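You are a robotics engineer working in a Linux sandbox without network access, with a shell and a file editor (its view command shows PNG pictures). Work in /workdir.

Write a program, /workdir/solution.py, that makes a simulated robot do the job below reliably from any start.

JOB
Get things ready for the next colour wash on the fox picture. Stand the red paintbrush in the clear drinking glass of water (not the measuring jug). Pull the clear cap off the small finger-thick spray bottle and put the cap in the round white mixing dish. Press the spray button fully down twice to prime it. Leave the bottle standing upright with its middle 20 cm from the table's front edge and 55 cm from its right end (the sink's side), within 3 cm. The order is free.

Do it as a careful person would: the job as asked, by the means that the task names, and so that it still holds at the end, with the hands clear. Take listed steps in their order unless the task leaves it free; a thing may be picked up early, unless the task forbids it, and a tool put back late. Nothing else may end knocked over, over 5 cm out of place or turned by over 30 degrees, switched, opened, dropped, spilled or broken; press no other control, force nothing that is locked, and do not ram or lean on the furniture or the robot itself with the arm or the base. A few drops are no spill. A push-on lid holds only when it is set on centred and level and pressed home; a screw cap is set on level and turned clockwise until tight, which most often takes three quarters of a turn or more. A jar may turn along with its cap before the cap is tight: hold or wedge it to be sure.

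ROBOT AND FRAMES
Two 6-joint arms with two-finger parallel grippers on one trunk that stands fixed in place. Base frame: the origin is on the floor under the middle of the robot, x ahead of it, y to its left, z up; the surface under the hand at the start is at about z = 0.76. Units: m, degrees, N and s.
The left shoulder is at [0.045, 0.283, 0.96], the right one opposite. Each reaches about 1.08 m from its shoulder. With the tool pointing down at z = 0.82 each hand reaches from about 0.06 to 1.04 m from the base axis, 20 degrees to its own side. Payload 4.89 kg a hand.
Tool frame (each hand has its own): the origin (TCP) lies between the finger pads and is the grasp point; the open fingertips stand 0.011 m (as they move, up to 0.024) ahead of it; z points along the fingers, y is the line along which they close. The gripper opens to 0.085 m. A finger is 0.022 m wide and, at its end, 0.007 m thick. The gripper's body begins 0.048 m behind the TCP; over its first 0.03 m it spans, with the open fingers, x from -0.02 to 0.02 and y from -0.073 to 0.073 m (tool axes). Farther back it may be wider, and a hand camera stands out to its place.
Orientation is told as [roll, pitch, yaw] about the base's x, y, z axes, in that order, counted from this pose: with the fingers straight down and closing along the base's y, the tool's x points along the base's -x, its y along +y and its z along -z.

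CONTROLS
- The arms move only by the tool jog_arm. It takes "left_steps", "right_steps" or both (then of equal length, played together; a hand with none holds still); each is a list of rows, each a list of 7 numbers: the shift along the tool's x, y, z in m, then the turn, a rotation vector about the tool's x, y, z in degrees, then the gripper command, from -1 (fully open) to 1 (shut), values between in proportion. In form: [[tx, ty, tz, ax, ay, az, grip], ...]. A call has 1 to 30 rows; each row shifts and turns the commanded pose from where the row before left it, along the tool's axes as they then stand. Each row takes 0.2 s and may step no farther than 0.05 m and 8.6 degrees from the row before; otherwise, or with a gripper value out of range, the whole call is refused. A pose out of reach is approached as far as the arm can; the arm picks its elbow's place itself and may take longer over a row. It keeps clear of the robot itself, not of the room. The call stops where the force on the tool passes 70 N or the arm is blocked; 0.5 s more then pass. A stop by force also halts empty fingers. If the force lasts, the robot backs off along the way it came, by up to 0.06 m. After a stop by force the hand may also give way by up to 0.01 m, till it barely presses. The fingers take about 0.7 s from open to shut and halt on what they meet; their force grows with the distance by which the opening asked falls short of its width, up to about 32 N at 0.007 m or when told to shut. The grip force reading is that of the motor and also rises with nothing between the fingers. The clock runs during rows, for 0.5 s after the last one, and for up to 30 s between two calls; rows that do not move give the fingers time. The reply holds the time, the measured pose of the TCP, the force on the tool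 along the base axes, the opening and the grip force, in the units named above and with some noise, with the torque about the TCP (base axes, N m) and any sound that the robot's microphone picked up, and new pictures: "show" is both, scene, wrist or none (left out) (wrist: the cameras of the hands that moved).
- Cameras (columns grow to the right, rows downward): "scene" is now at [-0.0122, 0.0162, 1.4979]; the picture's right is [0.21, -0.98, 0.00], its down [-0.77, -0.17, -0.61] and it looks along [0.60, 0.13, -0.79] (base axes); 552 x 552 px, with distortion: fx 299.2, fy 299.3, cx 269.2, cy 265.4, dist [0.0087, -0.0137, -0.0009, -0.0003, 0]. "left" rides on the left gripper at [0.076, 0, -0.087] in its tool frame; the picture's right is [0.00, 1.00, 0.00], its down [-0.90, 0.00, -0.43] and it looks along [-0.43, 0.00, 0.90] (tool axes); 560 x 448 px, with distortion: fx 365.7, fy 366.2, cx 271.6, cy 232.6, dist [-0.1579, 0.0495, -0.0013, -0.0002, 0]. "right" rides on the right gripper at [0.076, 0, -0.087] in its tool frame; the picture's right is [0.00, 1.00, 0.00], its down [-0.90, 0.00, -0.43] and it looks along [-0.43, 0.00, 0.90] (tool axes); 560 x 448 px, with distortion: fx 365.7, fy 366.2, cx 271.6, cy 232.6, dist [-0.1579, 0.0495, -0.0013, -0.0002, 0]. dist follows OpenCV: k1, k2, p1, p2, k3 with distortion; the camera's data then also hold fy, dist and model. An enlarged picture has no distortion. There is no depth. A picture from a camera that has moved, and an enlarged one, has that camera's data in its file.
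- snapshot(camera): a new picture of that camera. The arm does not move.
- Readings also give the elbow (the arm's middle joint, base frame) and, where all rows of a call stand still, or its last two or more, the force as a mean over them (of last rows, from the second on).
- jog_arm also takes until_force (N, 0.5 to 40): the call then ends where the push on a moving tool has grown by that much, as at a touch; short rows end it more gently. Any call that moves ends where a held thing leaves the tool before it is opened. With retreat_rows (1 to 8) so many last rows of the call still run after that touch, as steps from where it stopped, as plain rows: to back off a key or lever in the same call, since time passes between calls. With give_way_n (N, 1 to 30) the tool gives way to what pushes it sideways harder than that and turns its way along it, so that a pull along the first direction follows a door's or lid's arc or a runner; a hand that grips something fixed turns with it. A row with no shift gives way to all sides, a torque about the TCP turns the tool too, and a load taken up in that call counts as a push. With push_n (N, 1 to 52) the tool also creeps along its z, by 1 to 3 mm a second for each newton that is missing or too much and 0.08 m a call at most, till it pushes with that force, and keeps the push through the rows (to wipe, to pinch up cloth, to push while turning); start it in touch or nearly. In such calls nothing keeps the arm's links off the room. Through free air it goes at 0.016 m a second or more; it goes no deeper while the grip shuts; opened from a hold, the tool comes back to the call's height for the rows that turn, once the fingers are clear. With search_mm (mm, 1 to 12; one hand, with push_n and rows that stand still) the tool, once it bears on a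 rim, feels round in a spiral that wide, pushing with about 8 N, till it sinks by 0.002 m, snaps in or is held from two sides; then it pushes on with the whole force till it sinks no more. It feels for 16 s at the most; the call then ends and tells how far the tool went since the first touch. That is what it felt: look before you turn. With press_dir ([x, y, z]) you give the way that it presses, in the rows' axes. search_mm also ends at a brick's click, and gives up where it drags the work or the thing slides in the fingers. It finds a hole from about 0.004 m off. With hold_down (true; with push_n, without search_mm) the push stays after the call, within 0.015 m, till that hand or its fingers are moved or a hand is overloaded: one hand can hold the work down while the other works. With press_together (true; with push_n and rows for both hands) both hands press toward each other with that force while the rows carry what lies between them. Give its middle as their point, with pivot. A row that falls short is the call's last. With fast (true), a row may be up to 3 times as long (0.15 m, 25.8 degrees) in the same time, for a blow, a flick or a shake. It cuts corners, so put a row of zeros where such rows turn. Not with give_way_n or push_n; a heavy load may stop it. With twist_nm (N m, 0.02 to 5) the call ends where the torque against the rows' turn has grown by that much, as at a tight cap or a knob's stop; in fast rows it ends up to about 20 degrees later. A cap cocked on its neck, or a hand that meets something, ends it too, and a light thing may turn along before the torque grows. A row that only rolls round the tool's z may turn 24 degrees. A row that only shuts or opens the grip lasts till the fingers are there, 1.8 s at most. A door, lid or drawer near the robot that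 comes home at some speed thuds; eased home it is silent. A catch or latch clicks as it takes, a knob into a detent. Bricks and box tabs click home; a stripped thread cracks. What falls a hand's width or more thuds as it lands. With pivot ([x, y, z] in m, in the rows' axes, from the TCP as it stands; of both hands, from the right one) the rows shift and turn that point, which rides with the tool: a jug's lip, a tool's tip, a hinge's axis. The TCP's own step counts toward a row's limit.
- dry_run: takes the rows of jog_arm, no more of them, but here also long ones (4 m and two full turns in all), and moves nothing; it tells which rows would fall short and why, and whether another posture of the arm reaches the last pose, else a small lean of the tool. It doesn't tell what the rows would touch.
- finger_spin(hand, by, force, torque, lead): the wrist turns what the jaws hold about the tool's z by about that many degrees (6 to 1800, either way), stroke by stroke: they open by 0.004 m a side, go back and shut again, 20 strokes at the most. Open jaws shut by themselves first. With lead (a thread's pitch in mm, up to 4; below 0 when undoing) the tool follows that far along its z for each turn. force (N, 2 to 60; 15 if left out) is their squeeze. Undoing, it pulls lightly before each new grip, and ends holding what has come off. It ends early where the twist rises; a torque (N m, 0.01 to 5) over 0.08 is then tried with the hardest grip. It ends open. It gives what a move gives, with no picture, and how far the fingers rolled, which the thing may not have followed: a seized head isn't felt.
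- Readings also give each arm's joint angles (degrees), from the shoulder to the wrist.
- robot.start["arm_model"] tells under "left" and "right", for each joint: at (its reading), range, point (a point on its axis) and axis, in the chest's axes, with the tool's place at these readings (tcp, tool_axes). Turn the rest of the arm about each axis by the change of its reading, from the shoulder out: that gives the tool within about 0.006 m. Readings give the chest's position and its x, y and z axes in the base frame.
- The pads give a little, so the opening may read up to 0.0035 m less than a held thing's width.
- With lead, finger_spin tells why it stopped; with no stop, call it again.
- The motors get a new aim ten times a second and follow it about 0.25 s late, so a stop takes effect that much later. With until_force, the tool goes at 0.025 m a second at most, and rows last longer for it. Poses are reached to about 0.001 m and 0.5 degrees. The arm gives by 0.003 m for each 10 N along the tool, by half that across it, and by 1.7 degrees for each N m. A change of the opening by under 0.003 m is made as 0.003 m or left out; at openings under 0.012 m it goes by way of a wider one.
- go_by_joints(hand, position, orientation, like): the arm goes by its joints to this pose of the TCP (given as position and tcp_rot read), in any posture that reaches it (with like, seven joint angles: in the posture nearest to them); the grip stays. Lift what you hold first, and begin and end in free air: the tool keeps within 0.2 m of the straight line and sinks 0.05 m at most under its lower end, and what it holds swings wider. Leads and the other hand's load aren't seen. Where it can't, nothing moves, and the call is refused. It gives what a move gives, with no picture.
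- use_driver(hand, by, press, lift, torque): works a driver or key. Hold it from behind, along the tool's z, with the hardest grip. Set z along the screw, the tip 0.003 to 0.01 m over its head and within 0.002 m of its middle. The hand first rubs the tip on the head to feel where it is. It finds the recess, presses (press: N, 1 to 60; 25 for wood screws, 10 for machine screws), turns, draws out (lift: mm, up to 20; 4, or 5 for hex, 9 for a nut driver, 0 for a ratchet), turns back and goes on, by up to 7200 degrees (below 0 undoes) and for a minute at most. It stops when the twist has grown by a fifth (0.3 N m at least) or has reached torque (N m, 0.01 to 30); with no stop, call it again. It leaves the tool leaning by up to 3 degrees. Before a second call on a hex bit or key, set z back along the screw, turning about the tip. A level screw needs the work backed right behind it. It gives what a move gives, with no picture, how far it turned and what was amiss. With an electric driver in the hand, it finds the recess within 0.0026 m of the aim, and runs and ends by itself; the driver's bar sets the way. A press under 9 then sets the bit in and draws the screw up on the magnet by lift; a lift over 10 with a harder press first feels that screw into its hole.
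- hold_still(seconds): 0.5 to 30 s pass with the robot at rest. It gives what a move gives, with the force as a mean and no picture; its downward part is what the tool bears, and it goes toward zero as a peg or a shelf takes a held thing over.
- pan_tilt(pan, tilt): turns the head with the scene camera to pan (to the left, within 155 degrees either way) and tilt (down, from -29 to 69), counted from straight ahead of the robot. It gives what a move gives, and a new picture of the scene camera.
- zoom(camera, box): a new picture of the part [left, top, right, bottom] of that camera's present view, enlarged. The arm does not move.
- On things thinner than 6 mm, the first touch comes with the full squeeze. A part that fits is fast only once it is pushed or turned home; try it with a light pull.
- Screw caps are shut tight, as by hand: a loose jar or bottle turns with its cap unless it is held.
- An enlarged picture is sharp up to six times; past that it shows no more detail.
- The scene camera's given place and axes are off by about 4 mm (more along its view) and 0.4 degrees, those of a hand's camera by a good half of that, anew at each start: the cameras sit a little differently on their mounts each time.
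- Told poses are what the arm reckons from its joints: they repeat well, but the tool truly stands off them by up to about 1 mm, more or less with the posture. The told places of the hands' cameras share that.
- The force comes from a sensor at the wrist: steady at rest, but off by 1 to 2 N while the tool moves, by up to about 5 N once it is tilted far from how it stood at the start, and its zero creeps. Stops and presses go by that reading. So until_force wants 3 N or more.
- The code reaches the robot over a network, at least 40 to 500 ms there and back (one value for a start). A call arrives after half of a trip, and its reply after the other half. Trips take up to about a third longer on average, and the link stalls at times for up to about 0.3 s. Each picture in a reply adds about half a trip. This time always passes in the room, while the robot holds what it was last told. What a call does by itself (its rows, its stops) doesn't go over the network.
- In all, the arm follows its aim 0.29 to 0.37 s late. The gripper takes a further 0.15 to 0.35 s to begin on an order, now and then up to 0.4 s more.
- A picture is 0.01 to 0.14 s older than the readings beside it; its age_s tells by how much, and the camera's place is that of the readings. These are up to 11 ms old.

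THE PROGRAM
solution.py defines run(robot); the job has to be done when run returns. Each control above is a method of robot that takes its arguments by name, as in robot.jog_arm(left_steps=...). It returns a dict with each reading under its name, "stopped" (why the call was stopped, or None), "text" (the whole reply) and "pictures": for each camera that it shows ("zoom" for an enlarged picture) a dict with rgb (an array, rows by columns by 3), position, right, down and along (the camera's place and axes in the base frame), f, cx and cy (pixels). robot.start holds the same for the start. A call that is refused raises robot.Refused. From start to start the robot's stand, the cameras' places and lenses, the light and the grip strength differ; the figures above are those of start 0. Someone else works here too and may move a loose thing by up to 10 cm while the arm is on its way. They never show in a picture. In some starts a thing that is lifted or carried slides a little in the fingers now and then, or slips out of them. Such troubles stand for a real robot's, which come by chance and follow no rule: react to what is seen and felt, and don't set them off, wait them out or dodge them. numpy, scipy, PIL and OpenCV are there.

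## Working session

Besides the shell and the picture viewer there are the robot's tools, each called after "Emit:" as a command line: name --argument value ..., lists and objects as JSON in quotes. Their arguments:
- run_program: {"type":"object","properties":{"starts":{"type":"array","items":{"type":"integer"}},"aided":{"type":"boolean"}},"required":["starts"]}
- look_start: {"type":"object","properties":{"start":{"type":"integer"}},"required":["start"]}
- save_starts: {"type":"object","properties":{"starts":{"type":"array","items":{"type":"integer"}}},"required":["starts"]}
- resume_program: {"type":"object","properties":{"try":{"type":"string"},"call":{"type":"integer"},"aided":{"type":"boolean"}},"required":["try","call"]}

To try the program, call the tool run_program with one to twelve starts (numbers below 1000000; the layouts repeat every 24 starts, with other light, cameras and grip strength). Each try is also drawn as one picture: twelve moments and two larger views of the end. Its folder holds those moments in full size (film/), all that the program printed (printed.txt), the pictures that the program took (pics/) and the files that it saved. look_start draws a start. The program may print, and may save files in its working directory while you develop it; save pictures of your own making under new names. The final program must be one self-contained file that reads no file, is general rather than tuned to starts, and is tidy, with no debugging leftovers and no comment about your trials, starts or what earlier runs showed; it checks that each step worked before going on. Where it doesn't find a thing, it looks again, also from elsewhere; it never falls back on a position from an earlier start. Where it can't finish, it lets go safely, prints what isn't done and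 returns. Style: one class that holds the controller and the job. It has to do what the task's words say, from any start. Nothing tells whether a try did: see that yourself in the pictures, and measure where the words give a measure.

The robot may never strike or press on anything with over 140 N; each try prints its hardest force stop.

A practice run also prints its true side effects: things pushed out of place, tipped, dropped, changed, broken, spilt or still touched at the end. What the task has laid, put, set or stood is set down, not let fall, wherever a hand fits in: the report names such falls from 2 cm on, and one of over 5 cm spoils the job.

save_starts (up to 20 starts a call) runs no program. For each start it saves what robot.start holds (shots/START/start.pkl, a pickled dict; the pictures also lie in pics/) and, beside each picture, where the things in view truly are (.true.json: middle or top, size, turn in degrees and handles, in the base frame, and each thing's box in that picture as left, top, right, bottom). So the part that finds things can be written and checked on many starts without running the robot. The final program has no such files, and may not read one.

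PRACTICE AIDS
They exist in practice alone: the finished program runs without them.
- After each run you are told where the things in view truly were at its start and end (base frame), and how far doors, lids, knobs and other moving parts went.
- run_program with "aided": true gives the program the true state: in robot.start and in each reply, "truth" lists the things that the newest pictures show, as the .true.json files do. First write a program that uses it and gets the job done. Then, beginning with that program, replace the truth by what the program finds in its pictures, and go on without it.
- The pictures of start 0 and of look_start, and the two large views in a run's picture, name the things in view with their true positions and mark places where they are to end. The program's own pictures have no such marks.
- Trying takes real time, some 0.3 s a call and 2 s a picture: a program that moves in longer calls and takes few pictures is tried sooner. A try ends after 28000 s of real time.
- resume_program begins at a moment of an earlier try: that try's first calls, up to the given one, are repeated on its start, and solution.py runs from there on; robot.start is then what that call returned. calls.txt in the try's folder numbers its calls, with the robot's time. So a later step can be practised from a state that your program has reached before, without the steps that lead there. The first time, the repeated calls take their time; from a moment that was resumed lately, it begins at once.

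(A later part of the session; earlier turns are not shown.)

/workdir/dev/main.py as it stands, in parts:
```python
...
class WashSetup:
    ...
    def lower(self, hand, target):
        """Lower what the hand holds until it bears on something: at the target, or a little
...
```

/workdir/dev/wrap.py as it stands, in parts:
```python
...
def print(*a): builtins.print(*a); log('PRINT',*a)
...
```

View /workdir/tmp/b.png

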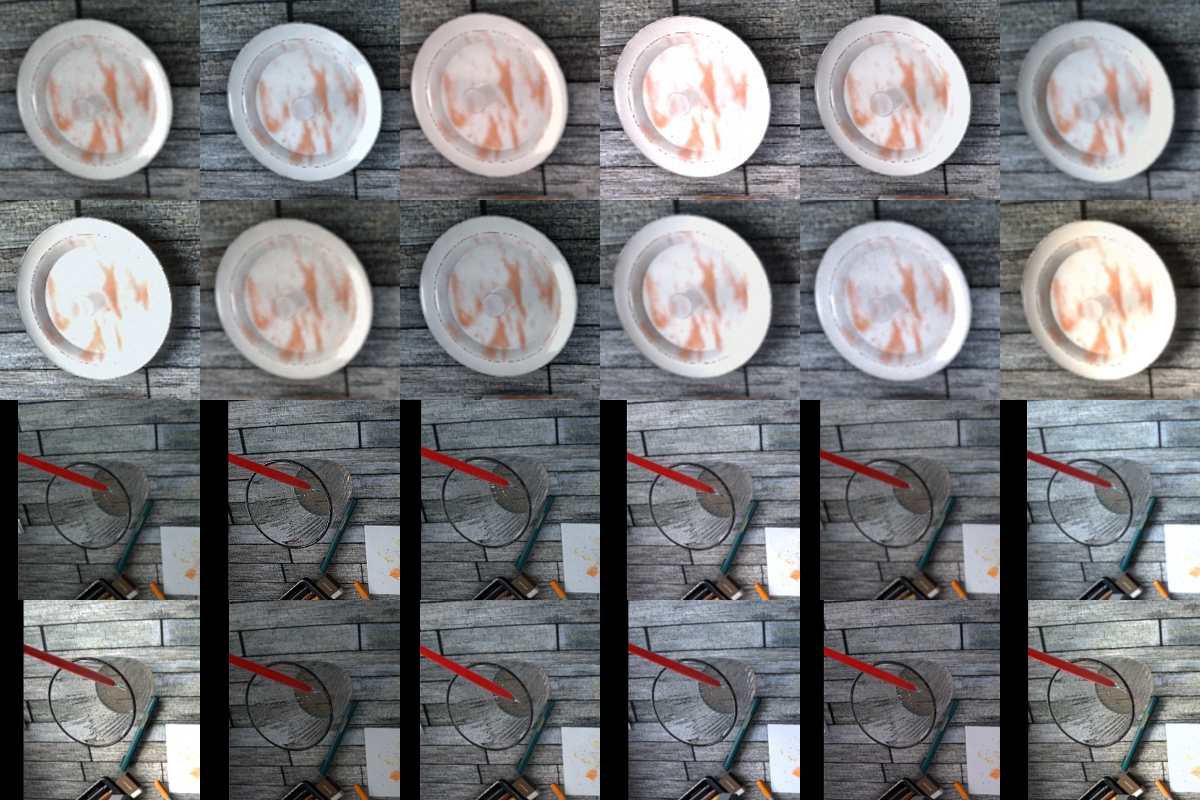

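```bash
cd /workdir && cmp solution.py dev/main.py && echo same && wc -l solution.py && ls runs | tail -20 && for s in 204 209; do echo == $s; ls runs/030_start$s; sed -n 90,112p runs/030_start$s/calls.txt | cut -c1-220; cat runs/030_start$s/printed.txt | tail -20; done
```

```text
same
1055 solution.py
027_start120
027_start121
027_start122
027_start123
028_start114
028_start115
028_start122
029_start122
030_start200
030_start201
030_start202
030_start203
030_start204
030_start205
030_start206
030_start207
030_start208
030_start209
030_start210
030_start211
== 204
calls.txt
film
film.png
pics
printed.txt
solution.py
90 127.1 s jog_arm
91 128.7 s jog_arm
92 130.1 s jog_arm
93 130.2 s snapshot
94 132.3 s jog_arm
95 132.4 s snapshot
96 136.8 s jog_arm
97 138.9 s jog_arm
98 140.1 s jog_arm
99 144.0 s jog_arm
100 146.1 s jog_arm
101 150.0 s jog_arm
102 152.1 s jog_arm
103 153.8 s jog_arm
104 154.7 s jog_arm
105 156.0 s jog_arm
106 158.1 s jog_arm
107 163.7 s jog_arm
108 164.6 s jog_arm
109 165.5 s jog_arm
110 167.0 s jog_arm
111 168.3 s jog_arm
112 174.0 s jog_arm
Press 1: the button went fully down.
Press 2: the button went fully down.
The job is done.
== 209
calls.txt
film
film.png
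pics
printed.txt
solution.py
90 132.5 s jog_arm
91 134.2 s jog_arm
92 136.5 s jog_arm
93 136.6 s snapshot
94 138.8 s jog_arm
95 138.9 s snapshot
96 143.0 s jog_arm
97 145.0 s jog_arm
98 146.2 s jog_arm
99 150.2 s jog_arm
100 152.4 s jog_arm
101 156.4 s jog_arm
102 158.7 s jog_arm
103 160.2 s jog_arm
104 161.2 s jog_arm
105 162.7 s jog_arm
106 164.8 s jog_arm
107 170.9 s jog_arm
108 171.9 s jog_arm
109 172.9 s jog_arm
110 174.8 s jog_arm
111 176.2 s jog_arm
112 181.9 s jog_arm
Press 1: the button went fully down.
Press 2: the button went fully down.
The job is done.
```

```bash
cd /workdir && ls dev && grep -n "def " solution.py
```

```text
base.py
cands.py
collect1.py
data.py
exp2.py
exp3.py
fault.py
kin.py
main.py
margin.py
mont.py
off.py
sets.py
summ.py
variants.py
vis0.py
vis1.py
vis2.py
wrap.py
56:def norm(vectors):
60:def unit(vectors):
64:def wrap(angle):
68:def heading(angle):
72:def level_axes(arc, step):
76:def azimuth(vector):
80:def at_height(point, height):
84:def tool_axes(pitch, yaw, roll=0):
89:def patch(centre, span, step, u=AHEAD, v=LEFT):
95:def within_reach(hand, point):
105:def blur(image, sigma):
111:def make_view(picture, opening=None):
134:def with_tone(view, tone):
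147:def project(view, points):
156:def pixel(view, points):
161:def sees(view, points):
165:def sample(view, image, grid):
169:def difference(before, after):
193:def flatness(views, grid):
205:def colour_edge(views, start, along, across):
218:def table_corner(views, centre):
244:def sighting(score, place, axis):
248:def outline_match(views, thing, places, axes, count):
281:def outline_score(views, thing, places, axes):
287:def find_round(views, thing, places, axes=(UP,), count=1):
308:def shaded(changes, centre, span):
322:def open_end_down(bare, view, middle):
341:def redness(view):
346:def find_handle(view, centre, span, u=AHEAD, v=LEFT, fingers=None):
357:    def best(middles, angle):
384:def handle_on_rim(views, glass):
399:def search(views, thing, centre, span, count=1):
421:    def __init__(self, robot):
437:    def call(self, control, **arguments):
442:    def measured(self, hand):
447:    def position(self, hand):
450:    def width(self, hand):
453:    def grips(self, hand):
456:    def holds(self, hand, thing):
461:    def grip_command(self, hand):
464:    def jog(self, hand, target, attitude=None, step=0.04, pressing=False, **options):
492:    def move(self, hand, target, attitude=None, step=0.04, within=0.003):
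502:    def feel(self, hand, target, force=3):
506:    def travel(self, hand, target, attitude, within=0.003):
514:    def reachable_yaw(self, hand, place, yaw):
519:    def park(self, hand):
525:    def jaws(self, hand, opening):
530:    def grasp(self, hand, thing):
537:    def pick(self, hand, thing, place, yaw):
545:    def lower(self, hand, target):
555:    def carry(self, hand, target, attitude, lift=0.03):
563:    def release(self, hand, retreat=0.08):
571:    def clear_hands(self):
580:    def put_back(self, hand):
590:    def look(self, hand, position, attitude=UPRIGHT):
597:    def look_down(self, hand, place, height, offsets=(0,)):
607:    def close_views(self, hand, place):
610:    def enlarge(self, camera, column, row, half):
614:    def scene_view(self, point):
626:    def scan(self):
633:    def guesses(self, thing):
635:        def best(tiles, count):
641:        def overview(place):
657:    def locate(self, thing):
678:    def confirm(self, view, thing, place, span, share=0.7):
685:    def find_goal(self):
700:    def free_spot(self, fallen):
713:    def gripped_by_ends(self):
716:    def fetch(self, thing, seen, spot):
730:    def quarter_turn(self, thing, spot, standing):
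745:    def changes(self, earlier):
756:    def find_cap(self):
758:        def on_dish_rim(place):
771:    def recover_cap(self):
794:    def peek(self, spot):
803:    def bottle_placed(self):
810:    def bottle_attitude(self, place, glass):
822:    def move_bottle(self):
847:    def hold_bottle(self):
869:    def pull_cap(self):
899:    def move_cap(self):
924:    def cap_in_dish(self):
939:    def primed(self):
942:    def prime(self):
961:    def press(self, bottle, touch):
974:    def brush_in_glass(self):
978:    def pick_brush(self):
988:    def move_brush(self):
994:        def station():
1025:    def achieve(self, done, act):
1040:    def run(self):
1054:def run(robot):
```

```bash
cd /workdir && sed -n 936,973p solution.py && cat runs/029_start122/solution.py | head -40 && cat runs/029_start122/printed.txt | cut -c1-400 | head -20
```

```text
    # ------------------------------------------------------------------------------ the pump

    def primed(self):
        return self.presses >= 2

    def prime(self):
        if self.cap_on:
            raise LookupError("the button is still hidden under the cap")
        if not self.grips("left"):
            self.hold_bottle()
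        bottle, touch = self.places[BOTTLE.name], BOTTLE.length + FINGERTIP
        self.travel("right", at_height(bottle, HOVER), UPRIGHT)
        self.jaws("right", 0)
        self.move("right", at_height(bottle, touch + 0.008), step=0.02)
        while not self.primed():
            down = self.press(bottle, touch)
            self.presses += down
            self.move("right", at_height(bottle, touch + 0.008), step=0.005)
            if not down:
                raise RuntimeError("the button did not go fully down")
            print(f"Press {self.presses}: the button went fully down.")
        self.travel("right", at_height(bottle, CLOSE_VIEW), UPRIGHT)
        self.release("left", 0.12)

    def press(self, bottle, touch):
        """One stroke on the button. Returns whether it clicked or came to a hard stop."""
        sunk = []
        for overtravel in (0.022, 0.028):  # the arm gives, so this sets the force
            reply = self.jog("right", at_height(bottle, touch - overtravel), step=0.002,
                             pressing=True)
            if "click" in str(reply.get("heard")):
                return True
            sunk.append(TABLE + touch - self.measured("right")[0][2])
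        return 0.004 < sunk[1] < 0.009 and sunk[1] - sunk[0] < 0.0005

    # ------------------------------------------------------------------------------ the brush

def show(tag, r):
    t = [(x["centre"], x.get("tilt")) for x in (r.get("truth") or []) if x["name"] == "small spray bottle"]
    print(tag, r.get("t"), r.get("right_position"), r.get("right_force"), r.get("right_width"), r.get("heard"), r.get("stopped"), t)
def run(robot):
    show("start", robot.start)
    show("snap", robot.snapshot(camera="right"))
    for _ in range(3):
        show("down", robot.jog_arm(right_steps=[[0, 0, 0.0045, 0, 0, 0, 0.6]] * 10, until_force=3))
    show("snap", robot.snapshot(camera="right"))
start 41.0 [0.4195, -0.0499, 0.8459] [0.1, 0.1, -0.1] 0.0191 None None [([0.42, -0.052, 0.799], 2)]
snap None None None None None None [([0.42, -0.052, 0.799], 2)]
down 42.3 [0.4197, -0.05, 0.8458] [0.5, 0.2, 0.3] 0.0191 None stopped in row 2 (right hand): the force on the tool changed by as much as was asked; the commanded pose now lies on the row's line, as far along as the tool got [([0.42, -0.052, 0.798], 2)]
down 43.4 [0.4199, -0.0499, 0.8457] [0.7, 0.2, 1.0] 0.0191 None stopped in row 2 (right hand): the force on the tool changed by as much as was asked; the commanded pose now lies on the row's line, as far along as the tool got [([0.42, -0.052, 0.798], 2)]
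down 44.5 [0.4198, -0.0499, 0.8457] [0.4, 0.1, 1.2] 0.0191 None stopped in row 2 (right hand): the force on the tool changed by as much as was asked; the commanded pose now lies on the row's line, as far along as the tool got [([0.42, -0.052, 0.798], 2)]
snap None None None None None None [([0.42, -0.052, 0.798], 2)]
```

```bash
cd /workdir && cat > solution.py <<'EOF'
def run(robot):
    s = robot.start
    print("start", s.get("t"), s.get("right_position"), s.get("right_force"), s.get("heard"))
    for name, r in (("start", s), ("scene", robot.snapshot(camera="scene")), ("left", robot.snapshot(camera="left")), ("right", robot.snapshot(camera="right"))):
        print(name, [x for x in (r.get("truth") or []) if "button" in str(x).lower() or "spray" in str(x).lower()])
EOF
```

```text
(no output)
```

Emit:
resume_program --try "runs/030_start204" --call 99 --aided true

```text
start 204: the program ran to its end; ended at 144 s after 3 calls; force stops 0; side effects: atomiser button was pressed out of turn; atomiser is still touched; atomiser button is still touched; picture: runs/031_start204/film.png
truly, at the start (base frame, m): red paintbrush middle [0.563, 0.083, 0.764], turned -57.0 degrees; water glass middle [0.79, 0.011, 0.817], turned -90.0 degrees; small spray bottle middle [0.772, -0.082, 0.798], turned -90.0 degrees; table front top [0.345, 0.1, 0.76], turned -90.0 degrees; dark red pen cap middle [0.635, 0.312, 0.764], turned -146.0 degrees; clear ruler middle [0.612, 0.305, 0.761], turned -60.0 degrees; scarlet felt pen middle [0.674, 0.322, 0.764], turned -157.0 degrees; salmon pen cap middle [0.677, 0.343, 0.764], turned -145.0 degrees; dark red felt pen middle [0.674, 0.254, 0.764], turned -146.0 degrees; scarlet pen cap middle [0.646,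 0.387, 0.764], turned -157.0 degrees; salmon felt pen middle [0.716, 0.285, 0.764], turned -145.0 degrees; orange felt pen middle [0.732, 0.224, 0.764], turned 28.0 degrees; plum felt pen middle [0.806, 0.333, 0.766], turned 128.0 degrees; violet felt pen middle [0.813, 0.324, 0.766], turned 128.0 degrees; navy felt pen middle [0.82, 0.316, 0.766], turned 128.0 degrees; pencil sketch card middle [0.59, 0.478, 0.76], turned -86.0 degrees
truly, at the end (base frame, m): red paintbrush middle [0.563, 0.083, 0.764], turned -57.0 degrees; water glass middle [0.79, 0.011, 0.817], turned -90.0 degrees; small spray bottle middle [0.425, -0.051, 0.798], turned -90.0 degrees; spray button middle [0.426, -0.051, 0.836], slid to 0.005 (shut 0.0, open 0.005); table front top [0.345, 0.1, 0.76], turned -90.0 degrees; blank card middle [0.585, -0.2, 0.76], turned -93.0 degrees; painted fox card middle [0.68, 0.12, 0.76], turned -92.0 degrees; paint tin middle [0.735, -0.23, 0.766], turned -90.0 degrees; red paint pan middle [0.715, -0.268, 0.766], turned -10.0 degrees; fineliner middle [0.787, 0.078, 0.765], turned 150.0 degrees; dark red felt pen middle [0.674, 0.254, 0.764], turned -146.0 degrees; clear ruler middle [0.612, 0.305, 0.761], turned -60.0 degrees; orange felt pen middle [0.732, 0.224, 0.764], turned 28.0 degrees; eraser middle [0.811, 0.156, 0.765], turned -52.0 degrees; salmon felt pen middle [0.716, 0.285, 0.764], turned -145.0 degrees; scarlet felt pen middle [0.674, 0.322, 0.764], turned -157.0 degrees
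truly, parts that move: fan rotor turns from 0 (shut) to 360 (open) degrees: 0 at the start, 0 to 0 on the way, 0 at the end; spray button slides from 0 (shut) to 5 (open) mm: 5 at the start, 5 to 5 on the way, 5 at the end
start 144.0 [0.4261, -0.0521, 0.8644] [-8.0, -2.6, 38.6] click
start [{'name': 'small spray bottle', 'centre': [0.425, -0.051, 0.798], 'size': [0.02, 0.02, 0.076], 'yaw': -90.0, 'tilt': 1, 'foot_top_z': [0.76, 0.837]}]
scene [{'name': 'small spray bottle', 'centre': [0.425, -0.051, 0.798], 'size': [0.02, 0.02, 0.076], 'yaw': -90.0, 'tilt': 1, 'foot_top_z': [0.76, 0.837]}]
left [{'name': 'small spray bottle', 'centre': [0.425, -0.051, 0.798], 'size': [0.02, 0.02, 0.076], 'yaw': -90.0, 'tilt': 1, 'foot_top_z': [0.76, 0.837]}, {'name': 'spray button', 'centre': [0.426, -0.051, 0.836], 'moves': 'slides', 'axis': [-0.01, 0.0, -1.0], 'now': 0.005, 'shut_open': [0.0, 0.005]}]
right [{'name': 'small spray bottle', 'centre': [0.425, -0.051, 0.798], 'size': [0.02, 0.02, 0.076], 'yaw': -90.0, 'tilt': 1, 'foot_top_z': [0.76, 0.837]}, {'name': 'spray button', 'centre': [0.426, -0.051, 0.836], 'moves': 'slides', 'axis': [-0.01, 0.0, -1.0], 'now': 0.005, 'shut_open': [0.0, 0.005]}]
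```

Emit:
resume_program --try "runs/030_start204" --call 100 --aided true

```text
start 204: the program ran to its end; ended at 146 s after 3 calls; force stops 0; side effects: atomiser button was pressed out of turn; atomiser is still touched; picture: runs/032_start204/film.png
truly, at the start (base frame, m): red paintbrush middle [0.563, 0.083, 0.764], turned -57.0 degrees; water glass middle [0.79, 0.011, 0.817], turned -90.0 degrees; small spray bottle middle [0.772, -0.082, 0.798], turned -90.0 degrees; table front top [0.345, 0.1, 0.76], turned -90.0 degrees; dark red pen cap middle [0.635, 0.312, 0.764], turned -146.0 degrees; clear ruler middle [0.612, 0.305, 0.761], turned -60.0 degrees; scarlet felt pen middle [0.674, 0.322, 0.764], turned -157.0 degrees; salmon pen cap middle [0.677, 0.343, 0.764], turned -145.0 degrees; dark red felt pen middle [0.674, 0.254, 0.764], turned -146.0 degrees; scarlet pen cap middle [0.646, 0.387, 0.764], turned -157.0 degrees; salmon felt pen middle [0.716, 0.285, 0.764], turned -145.0 degrees; orange felt pen middle [0.732, 0.224, 0.764], turned 28.0 degrees; plum felt pen middle [0.806, 0.333, 0.766], turned 128.0 degrees; violet felt pen middle [0.813, 0.324, 0.766], turned 128.0 degrees; navy felt pen middle [0.82, 0.316, 0.766], turned 128.0 degrees; pencil sketch card middle [0.59, 0.478, 0.76], turned -86.0 degrees
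truly, at the end (base frame, m): red paintbrush middle [0.563, 0.083, 0.764], turned -57.0 degrees; water glass middle [0.79, 0.011, 0.817], turned -90.0 degrees; small spray bottle middle [0.425, -0.051, 0.798], turned -90.0 degrees; spray button middle [0.425, -0.051, 0.841], slid to -0.0 (shut 0.0, open 0.005); table front top [0.345, 0.1, 0.76], turned -90.0 degrees; blank card middle [0.585, -0.2, 0.76], turned -93.0 degrees; painted fox card middle [0.68, 0.12, 0.76], turned -92.0 degrees; paint tin middle [0.735, -0.23, 0.766], turned -90.0 degrees; red paint pan middle [0.715, -0.268, 0.766], turned -10.0 degrees; fineliner middle [0.787, 0.078, 0.765], turned 150.0 degrees; dark red felt pen middle [0.674, 0.254, 0.764], turned -146.0 degrees; clear ruler middle [0.612, 0.305, 0.761], turned -60.0 degrees; orange felt pen middle [0.732, 0.224, 0.764], turned 28.0 degrees; eraser middle [0.811, 0.156, 0.765], turned -52.0 degrees; salmon felt pen middle [0.716, 0.285, 0.764], turned -145.0 degrees; scarlet felt pen middle [0.674, 0.322, 0.764], turned -157.0 degrees
truly, parts that move: spray button slides from 0 (shut) to 5 (open) mm: 5 at the start, -0 to 5 on the way, -0 at the end
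start 146.1 [0.4253, -0.0527, 0.8781] [0.4, 0.2, -1.2] None
start [{'name': 'small spray bottle', 'centre': [0.425, -0.051, 0.798], 'size': [0.02, 0.02, 0.076], 'yaw': -90.0, 'tilt': 0, 'foot_top_z': [0.76, 0.837]}, {'name': 'spray button', 'centre': [0.425, -0.051, 0.841], 'moves': 'slides', 'axis': [-0.01, 0.0, -1.0], 'now': -0.0, 'shut_open': [0.0, 0.005]}]
scene [{'name': 'small spray bottle', 'centre': [0.425, -0.051, 0.798], 'size': [0.02, 0.02, 0.076], 'yaw': -90.0, 'tilt': 0, 'foot_top_z': [0.76, 0.837]}, {'name': 'spray button', 'centre': [0.425, -0.051, 0.841], 'moves': 'slides', 'axis': [-0.01, 0.0, -1.0], 'now': -0.0, 'shut_open': [0.0, 0.005]}]
left [{'name': 'small spray bottle', 'centre': [0.425, -0.051, 0.798], 'size': [0.02, 0.02, 0.076], 'yaw': -90.0, 'tilt': 0, 'foot_top_z': [0.76, 0.837]}, {'name': 'spray button', 'centre': [0.425, -0.051, 0.841], 'moves': 'slides', 'axis': [-0.01, 0.0, -1.0], 'now': -0.0, 'shut_open': [0.0, 0.005]}]
right [{'name': 'small spray bottle', 'centre': [0.425, -0.051, 0.798], 'size': [0.02, 0.02, 0.076], 'yaw': -90.0, 'tilt': 0, 'foot_top_z': [0.76, 0.837]}, {'name': 'spray button', 'centre': [0.425, -0.051, 0.841], 'moves': 'slides', 'axis': [-0.01, 0.0, -1.0], 'now': -0.0, 'shut_open': [0.0, 0.005]}]
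```

Emit:
resume_program --try "runs/030_start204" --call 101 --aided true

```text
start 204: the program ran to its end; ended at 150 s after 3 calls; force stops 0; side effects: atomiser is still touched; atomiser button is still touched; picture: runs/033_start204/film.png
truly, at the start (base frame, m): red paintbrush middle [0.563, 0.083, 0.764], turned -57.0 degrees; water glass middle [0.79, 0.011, 0.817], turned -90.0 degrees; small spray bottle middle [0.772, -0.082, 0.798], turned -90.0 degrees; table front top [0.345, 0.1, 0.76], turned -90.0 degrees; dark red pen cap middle [0.635, 0.312, 0.764], turned -146.0 degrees; clear ruler middle [0.612, 0.305, 0.761], turned -60.0 degrees; scarlet felt pen middle [0.674, 0.322, 0.764], turned -157.0 degrees; salmon pen cap middle [0.677, 0.343, 0.764], turned -145.0 degrees; dark red felt pen middle [0.674, 0.254, 0.764], turned -146.0 degrees; scarlet pen cap middle [0.646, 0.387, 0.764], turned -157.0 degrees; salmon felt pen middle [0.716, 0.285, 0.764], turned -145.0 degrees; orange felt pen middle [0.732, 0.224, 0.764], turned 28.0 degrees; plum felt pen middle [0.806, 0.333, 0.766], turned 128.0 degrees; violet felt pen middle [0.813, 0.324, 0.766], turned 128.0 degrees; navy felt pen middle [0.82, 0.316, 0.766], turned 128.0 degrees; pencil sketch card middle [0.59, 0.478, 0.76], turned -86.0 degrees
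truly, at the end (base frame, m): red paintbrush middle [0.563, 0.083, 0.764], turned -57.0 degrees; water glass middle [0.79, 0.011, 0.817], turned -90.0 degrees; small spray bottle middle [0.426, -0.051, 0.798], turned -90.0 degrees; spray button middle [0.426, -0.051, 0.836], slid to 0.005 (shut 0.0, open 0.005); table front top [0.345, 0.1, 0.76], turned -90.0 degrees; blank card middle [0.585, -0.2, 0.76], turned -93.0 degrees; painted fox card middle [0.68, 0.12, 0.76], turned -92.0 degrees; paint tin middle [0.735, -0.23, 0.766], turned -90.0 degrees; red paint pan middle [0.715, -0.268, 0.766], turned -10.0 degrees; fineliner middle [0.787, 0.078, 0.765], turned 150.0 degrees; dark red felt pen middle [0.674, 0.254, 0.764], turned -146.0 degrees; clear ruler middle [0.612, 0.305, 0.761], turned -60.0 degrees; orange felt pen middle [0.732, 0.224, 0.764], turned 28.0 degrees; eraser middle [0.811, 0.156, 0.765], turned -52.0 degrees; salmon felt pen middle [0.716, 0.285, 0.764], turned -145.0 degrees; scarlet felt pen middle [0.674, 0.322, 0.764], turned -157.0 degrees
truly, parts that move: spray button slides from 0 (shut) to 5 (open) mm: 5 at the start, -0 to 5 on the way, 5 at the end
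start 150.0 [0.426, -0.0519, 0.8644] [-8.2, -5.6, 41.9] click
start [{'name': 'small spray bottle', 'centre': [0.425, -0.051, 0.798], 'size': [0.02, 0.02, 0.076], 'yaw': -90.0, 'tilt': 1, 'foot_top_z': [0.76, 0.837]}, {'name': 'spray button', 'centre': [0.426, -0.051, 0.836], 'moves': 'slides', 'axis': [-0.02, -0.01, -1.0], 'now': 0.005, 'shut_open': [0.0, 0.005]}]
scene [{'name': 'small spray bottle', 'centre': [0.425, -0.051, 0.798], 'size': [0.02, 0.02, 0.076], 'yaw': -90.0, 'tilt': 1, 'foot_top_z': [0.76, 0.837]}, {'name': 'spray button', 'centre': [0.426, -0.051, 0.836], 'moves': 'slides', 'axis': [-0.02, -0.01, -1.0], 'now': 0.005, 'shut_open': [0.0, 0.005]}]
left [{'name': 'small spray bottle', 'centre': [0.426, -0.051, 0.798], 'size': [0.02, 0.02, 0.076], 'yaw': -90.0, 'tilt': 1, 'foot_top_z': [0.76, 0.837]}, {'name': 'spray button', 'centre': [0.426, -0.051, 0.836], 'moves': 'slides', 'axis': [-0.02, -0.01, -1.0], 'now': 0.005, 'shut_open': [0.0, 0.005]}]
right [{'name': 'small spray bottle', 'centre': [0.426, -0.051, 0.798], 'size': [0.02, 0.02, 0.076], 'yaw': -90.0, 'tilt': 1, 'foot_top_z': [0.76, 0.837]}, {'name': 'spray button', 'centre': [0.426, -0.051, 0.836], 'moves': 'slides', 'axis': [-0.02, -0.01, -1.0], 'now': 0.005, 'shut_open': [0.0, 0.005]}]
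```

Emit:
resume_program --try "runs/030_start209" --call 99 --aided true

```text
start 209: the program ran to its end; ended at 151 s after 3 calls; force stops 0; side effects: atomiser button was pressed out of turn; atomiser is still touched; atomiser button is still touched; picture: runs/034_start209/film.png
truly, at the start (base frame, m): red paintbrush middle [0.563, 0.033, 0.764], turned -57.0 degrees; water glass middle [0.79, -0.039, 0.817], turned -90.0 degrees; small spray bottle middle [0.772, -0.132, 0.798], turned -90.0 degrees; spray button middle [0.772, -0.132, 0.841], slid to -0.0 (shut 0.0, open 0.005); table front top [0.345, 0.05, 0.76], turned -90.0 degrees; blank card middle [0.585, -0.25, 0.76], turned -93.0 degrees; red paint pan middle [0.715, -0.318, 0.766], turned -10.0 degrees; yellow paint pan middle [0.715, -0.28, 0.766], turned -50.0 degrees; orange paint pan middle [0.715, -0.242, 0.766], turned -90.0 degrees; paint tin middle [0.735, -0.28, 0.766], turned -90.0 degrees; green paint pan middle [0.755, -0.318, 0.766], turned 110.0 degrees; mixing dish middle [0.75, -0.42, 0.769], turned -90.0 degrees; blue paint pan middle [0.755, -0.28, 0.766], turned 70.0 degrees; spray bottle cap middle [0.772, -0.132, 0.837], turned -90.0 degrees; brown paint pan middle [0.755, -0.242, 0.766], turned 30.0 degrees; paper ball middle [0.53, -0.58, 0.775], turned -70.0 degrees
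truly, at the end (base frame, m): red paintbrush middle [0.563, 0.033, 0.764], turned -57.0 degrees; water glass middle [0.79, -0.039, 0.817], turned -90.0 degrees; small spray bottle middle [0.418, -0.102, 0.798], turned -90.0 degrees; spray button middle [0.418, -0.102, 0.836], slid to 0.005 (shut 0.0, open 0.005); table front top [0.345, 0.05, 0.76], turned -90.0 degrees; blank card middle [0.585, -0.25, 0.76], turned -93.0 degrees; painted fox card middle [0.68, 0.07, 0.76], turned -92.0 degrees; paint tin middle [0.735, -0.28, 0.766], turned -90.0 degrees; red paint pan middle [0.715, -0.318, 0.766], turned -10.0 degrees; fineliner middle [0.787, 0.028, 0.765], turned 150.0 degrees; dark red felt pen middle [0.674, 0.204, 0.764], turned -146.0 degrees; clear ruler middle [0.612, 0.255, 0.761], turned -60.0 degrees; green paint pan middle [0.755, -0.318, 0.766], turned 110.0 degrees; orange felt pen middle [0.732, 0.174, 0.764], turned 28.0 degrees; eraser middle [0.811, 0.106, 0.765], turned -52.0 degrees; salmon felt pen middle [0.716, 0.235, 0.764], turned -145.0 degrees
truly, parts that move: spray button slides from 0 (shut) to 5 (open) mm: -0 at the start, -0 to 5 on the way, 5 at the end; fan rotor turns from 0 (shut) to 360 (open) degrees: 0 at the start, 0 to 0 on the way, 0 at the end; fan switch slides from 0 (shut) to 12 (open) mm: 0 at the start, 0 to 0 on the way, 0 at the end
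start 150.2 [0.4195, -0.103, 0.8646] [-9.1, -3.6, 43.3] click
start [{'name': 'small spray bottle', 'centre': [0.418, -0.102, 0.798], 'size': [0.02, 0.02, 0.076], 'yaw': -90.0, 'tilt': 0, 'foot_top_z': [0.76, 0.837]}, {'name': 'spray button', 'centre': [0.418, -0.102, 0.836], 'moves': 'slides', 'axis': [-0.01, 0.0, -1.0], 'now': 0.005, 'shut_open': [0.0, 0.005]}]
scene [{'name': 'small spray bottle', 'centre': [0.418, -0.102, 0.798], 'size': [0.02, 0.02, 0.076], 'yaw': -90.0, 'tilt': 0, 'foot_top_z': [0.76, 0.837]}, {'name': 'spray button', 'centre': [0.418, -0.102, 0.836], 'moves': 'slides', 'axis': [-0.01, 0.0, -1.0], 'now': 0.005, 'shut_open': [0.0, 0.005]}]
left [{'name': 'small spray bottle', 'centre': [0.418, -0.102, 0.798], 'size': [0.02, 0.02, 0.076], 'yaw': -90.0, 'tilt': 0, 'foot_top_z': [0.76, 0.837]}, {'name': 'spray button', 'centre': [0.418, -0.102, 0.836], 'moves': 'slides', 'axis': [-0.01, 0.0, -1.0], 'now': 0.005, 'shut_open': [0.0, 0.005]}]
right [{'name': 'small spray bottle', 'centre': [0.418, -0.102, 0.798], 'size': [0.02, 0.02, 0.076], 'yaw': -90.0, 'tilt': 0, 'foot_top_z': [0.76, 0.837]}, {'name': 'spray button', 'centre': [0.418, -0.102, 0.836], 'moves': 'slides', 'axis': [-0.01, 0.0, -1.0], 'now': 0.005, 'shut_open': [0.0, 0.005]}]
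```

Emit:
resume_program --try "runs/030_start209" --call 100 --aided true

```text
start 209: the program ran to its end; ended at 153 s after 3 calls; force stops 0; side effects: atomiser button was pressed out of turn; atomiser is still touched; picture: runs/035_start209/film.png
truly, at the start (base frame, m): red paintbrush middle [0.563, 0.033, 0.764], turned -57.0 degrees; water glass middle [0.79, -0.039, 0.817], turned -90.0 degrees; small spray bottle middle [0.772, -0.132, 0.798], turned -90.0 degrees; spray button middle [0.772, -0.132, 0.841], slid to -0.0 (shut 0.0, open 0.005); table front top [0.345, 0.05, 0.76], turned -90.0 degrees; blank card middle [0.585, -0.25, 0.76], turned -93.0 degrees; red paint pan middle [0.715, -0.318, 0.766], turned -10.0 degrees; yellow paint pan middle [0.715, -0.28, 0.766], turned -50.0 degrees; orange paint pan middle [0.715, -0.242, 0.766], turned -90.0 degrees; paint tin middle [0.735, -0.28, 0.766], turned -90.0 degrees; green paint pan middle [0.755, -0.318, 0.766], turned 110.0 degrees; mixing dish middle [0.75, -0.42, 0.769], turned -90.0 degrees; blue paint pan middle [0.755, -0.28, 0.766], turned 70.0 degrees; spray bottle cap middle [0.772, -0.132, 0.837], turned -90.0 degrees; brown paint pan middle [0.755, -0.242, 0.766], turned 30.0 degrees; paper ball middle [0.53, -0.58, 0.775], turned -70.0 degrees
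truly, at the end (base frame, m): red paintbrush middle [0.563, 0.033, 0.764], turned -57.0 degrees; water glass middle [0.79, -0.039, 0.817], turned -90.0 degrees; small spray bottle middle [0.417, -0.102, 0.798], turned -90.0 degrees; spray button middle [0.417, -0.102, 0.841], slid to -0.0 (shut 0.0, open 0.005); table front top [0.345, 0.05, 0.76], turned -90.0 degrees; blank card middle [0.585, -0.25, 0.76], turned -93.0 degrees; painted fox card middle [0.68, 0.07, 0.76], turned -92.0 degrees; paint tin middle [0.735, -0.28, 0.766], turned -90.0 degrees; red paint pan middle [0.715, -0.318, 0.766], turned -10.0 degrees; fineliner middle [0.787, 0.028, 0.765], turned 150.0 degrees; dark red felt pen middle [0.674, 0.204, 0.764], turned -146.0 degrees; clear ruler middle [0.612, 0.255, 0.761], turned -60.0 degrees; orange felt pen middle [0.732, 0.174, 0.764], turned 28.0 degrees; eraser middle [0.811, 0.106, 0.765], turned -52.0 degrees; salmon felt pen middle [0.716, 0.235, 0.764], turned -145.0 degrees; scarlet felt pen middle [0.673, 0.272, 0.764], turned -157.0 degrees
truly, parts that move: spray button slides from 0 (shut) to 5 (open) mm: -0 at the start, -0 to 5 on the way, -0 at the end
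start 152.4 [0.4189, -0.1039, 0.8776] [-0.1, 0.1, -1.2] None
start [{'name': 'small spray bottle', 'centre': [0.417, -0.102, 0.798], 'size': [0.02, 0.02, 0.076], 'yaw': -90.0, 'tilt': 0, 'foot_top_z': [0.76, 0.837]}, {'name': 'spray button', 'centre': [0.417, -0.102, 0.841], 'moves': 'slides', 'axis': [0.0, 0.0, -1.0], 'now': -0.0, 'shut_open': [0.0, 0.005]}]
scene [{'name': 'small spray bottle', 'centre': [0.417, -0.102, 0.798], 'size': [0.02, 0.02, 0.076], 'yaw': -90.0, 'tilt': 0, 'foot_top_z': [0.76, 0.837]}, {'name': 'spray button', 'centre': [0.417, -0.102, 0.841], 'moves': 'slides', 'axis': [0.0, 0.0, -1.0], 'now': -0.0, 'shut_open': [0.0, 0.005]}]
left [{'name': 'small spray bottle', 'centre': [0.417, -0.102, 0.798], 'size': [0.02, 0.02, 0.076], 'yaw': -90.0, 'tilt': 0, 'foot_top_z': [0.76, 0.837]}, {'name': 'spray button', 'centre': [0.417, -0.102, 0.841], 'moves': 'slides', 'axis': [0.0, 0.0, -1.0], 'now': -0.0, 'shut_open': [0.0, 0.005]}]
right [{'name': 'small spray bottle', 'centre': [0.417, -0.102, 0.798], 'size': [0.02, 0.02, 0.076], 'yaw': -90.0, 'tilt': 0, 'foot_top_z': [0.76, 0.837]}, {'name': 'spray button', 'centre': [0.417, -0.102, 0.841], 'moves': 'slides', 'axis': [0.0, 0.0, -1.0], 'now': -0.0, 'shut_open': [0.0, 0.005]}]
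```

Emit:
resume_program --try "runs/030_start209" --call 101 --aided true

```text
start 209: the program ran to its end; ended at 157 s after 3 calls; force stops 0; side effects: atomiser is still touched; atomiser button is still touched; picture: runs/036_start209/film.png
truly, at the start (base frame, m): red paintbrush middle [0.563, 0.033, 0.764], turned -57.0 degrees; water glass middle [0.79, -0.039, 0.817], turned -90.0 degrees; small spray bottle middle [0.772, -0.132, 0.798], turned -90.0 degrees; spray button middle [0.772, -0.132, 0.841], slid to -0.0 (shut 0.0, open 0.005); table front top [0.345, 0.05, 0.76], turned -90.0 degrees; blank card middle [0.585, -0.25, 0.76], turned -93.0 degrees; red paint pan middle [0.715, -0.318, 0.766], turned -10.0 degrees; yellow paint pan middle [0.715, -0.28, 0.766], turned -50.0 degrees; orange paint pan middle [0.715, -0.242, 0.766], turned -90.0 degrees; paint tin middle [0.735, -0.28, 0.766], turned -90.0 degrees; green paint pan middle [0.755, -0.318, 0.766], turned 110.0 degrees; mixing dish middle [0.75, -0.42, 0.769], turned -90.0 degrees; blue paint pan middle [0.755, -0.28, 0.766], turned 70.0 degrees; spray bottle cap middle [0.772, -0.132, 0.837], turned -90.0 degrees; brown paint pan middle [0.755, -0.242, 0.766], turned 30.0 degrees; paper ball middle [0.53, -0.58, 0.775], turned -70.0 degrees
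truly, at the end (base frame, m): red paintbrush middle [0.563, 0.033, 0.764], turned -57.0 degrees; water glass middle [0.79, -0.039, 0.817], turned -90.0 degrees; small spray bottle middle [0.418, -0.102, 0.798], turned -90.0 degrees; spray button middle [0.418, -0.102, 0.836], slid to 0.005 (shut 0.0, open 0.005); table front top [0.345, 0.05, 0.76], turned -90.0 degrees; blank card middle [0.585, -0.25, 0.76], turned -93.0 degrees; painted fox card middle [0.68, 0.07, 0.76], turned -92.0 degrees; paint tin middle [0.735, -0.28, 0.766], turned -90.0 degrees; fineliner middle [0.787, 0.028, 0.765], turned 150.0 degrees; dark red felt pen middle [0.674, 0.204, 0.764], turned -146.0 degrees; clear ruler middle [0.612, 0.255, 0.761], turned -60.0 degrees; green paint pan middle [0.755, -0.318, 0.766], turned 110.0 degrees; orange felt pen middle [0.732, 0.174, 0.764], turned 28.0 degrees; eraser middle [0.811, 0.106, 0.765], turned -52.0 degrees; salmon felt pen middle [0.716, 0.235, 0.764], turned -145.0 degrees; scarlet felt pen middle [0.673, 0.272, 0.764], turned -157.0 degrees
truly, parts that move: spray button slides from 0 (shut) to 5 (open) mm: -0 at the start, -0 to 5 on the way, 5 at the end
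start 156.4 [0.4196, -0.1033, 0.8646] [-6.7, -5.7, 43.9] click
start [{'name': 'small spray bottle', 'centre': [0.418, -0.102, 0.798], 'size': [0.02, 0.02, 0.076], 'yaw': -90.0, 'tilt': 0, 'foot_top_z': [0.76, 0.837]}, {'name': 'spray button', 'centre': [0.418, -0.102, 0.836], 'moves': 'slides', 'axis': [-0.01, -0.01, -1.0], 'now': 0.005, 'shut_open': [0.0, 0.005]}]
scene [{'name': 'small spray bottle', 'centre': [0.418, -0.102, 0.798], 'size': [0.02, 0.02, 0.076], 'yaw': -90.0, 'tilt': 0, 'foot_top_z': [0.76, 0.837]}, {'name': 'spray button', 'centre': [0.418, -0.102, 0.836], 'moves': 'slides', 'axis': [-0.01, -0.01, -1.0], 'now': 0.005, 'shut_open': [0.0, 0.005]}]
left [{'name': 'small spray bottle', 'centre': [0.418, -0.102, 0.798], 'size': [0.02, 0.02, 0.076], 'yaw': -90.0, 'tilt': 0, 'foot_top_z': [0.76, 0.837]}, {'name': 'spray button', 'centre': [0.418, -0.102, 0.836], 'moves': 'slides', 'axis': [-0.01, -0.01, -1.0], 'now': 0.005, 'shut_open': [0.0, 0.005]}]
right [{'name': 'small spray bottle', 'centre': [0.418, -0.102, 0.798], 'size': [0.02, 0.02, 0.076], 'yaw': -90.0, 'tilt': 0, 'foot_top_z': [0.76, 0.837]}, {'name': 'spray button', 'centre': [0.418, -0.102, 0.836], 'moves': 'slides', 'axis': [-0.01, 0.0, -1.0], 'now': 0.005, 'shut_open': [0.0, 0.005]}]
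```

```bash
cd /workdir && cp dev/main.py solution.py && cmp solution.py runs/030_start211/solution.py && cmp solution.py runs/030_start200/solution.py && echo "identical to the program of run 030" && python3 -m py_compile solution.py && wc -l solution.py && grep -nE "truth|open\(|pickle|imwrite|\.save\(" solution.py; for s in 200 201 202 203 204 205 206 207 208 209 210 211; do echo "$s: $(tr '\n' '|' < runs/030_start$s/printed.txt | cut -c1-400)"; done
```

```text
identical to the program of run 030
1055 solution.py
200: Press 1: the button went fully down.|Press 2: the button went fully down.|The job is done.|
201: Press 1: the button went fully down.|Press 2: the button went fully down.|The job is done.|
202: Press 1: the button went fully down.|Press 2: the button went fully down.|The job is done.|
203: Press 1: the button went fully down.|Press 2: the button went fully down.|The job is done.|
204: Press 1: the button went fully down.|Press 2: the button went fully down.|The job is done.|
205: Trouble: the cap slipped out of the fingers.|Trouble: the cap slipped out of the fingers.|Press 1: the button went fully down.|Press 2: the button went fully down.|The job is done.|
206: Press 1: the button went fully down.|Press 2: the button went fully down.|The job is done.|
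207: Trouble: the cap slipped out of the fingers.|Press 1: the button went fully down.|Press 2: the button went fully down.|The job is done.|
208: Press 1: the button went fully down.|Press 2: the button went fully down.|The job is done.|
209: Press 1: the button went fully down.|Press 2: the button went fully down.|The job is done.|
210: Press 1: the button went fully down.|Press 2: the button went fully down.|The job is done.|
211: Press 1: the button went fully down.|Press 2: the button went fully down.|The job is done.|
```

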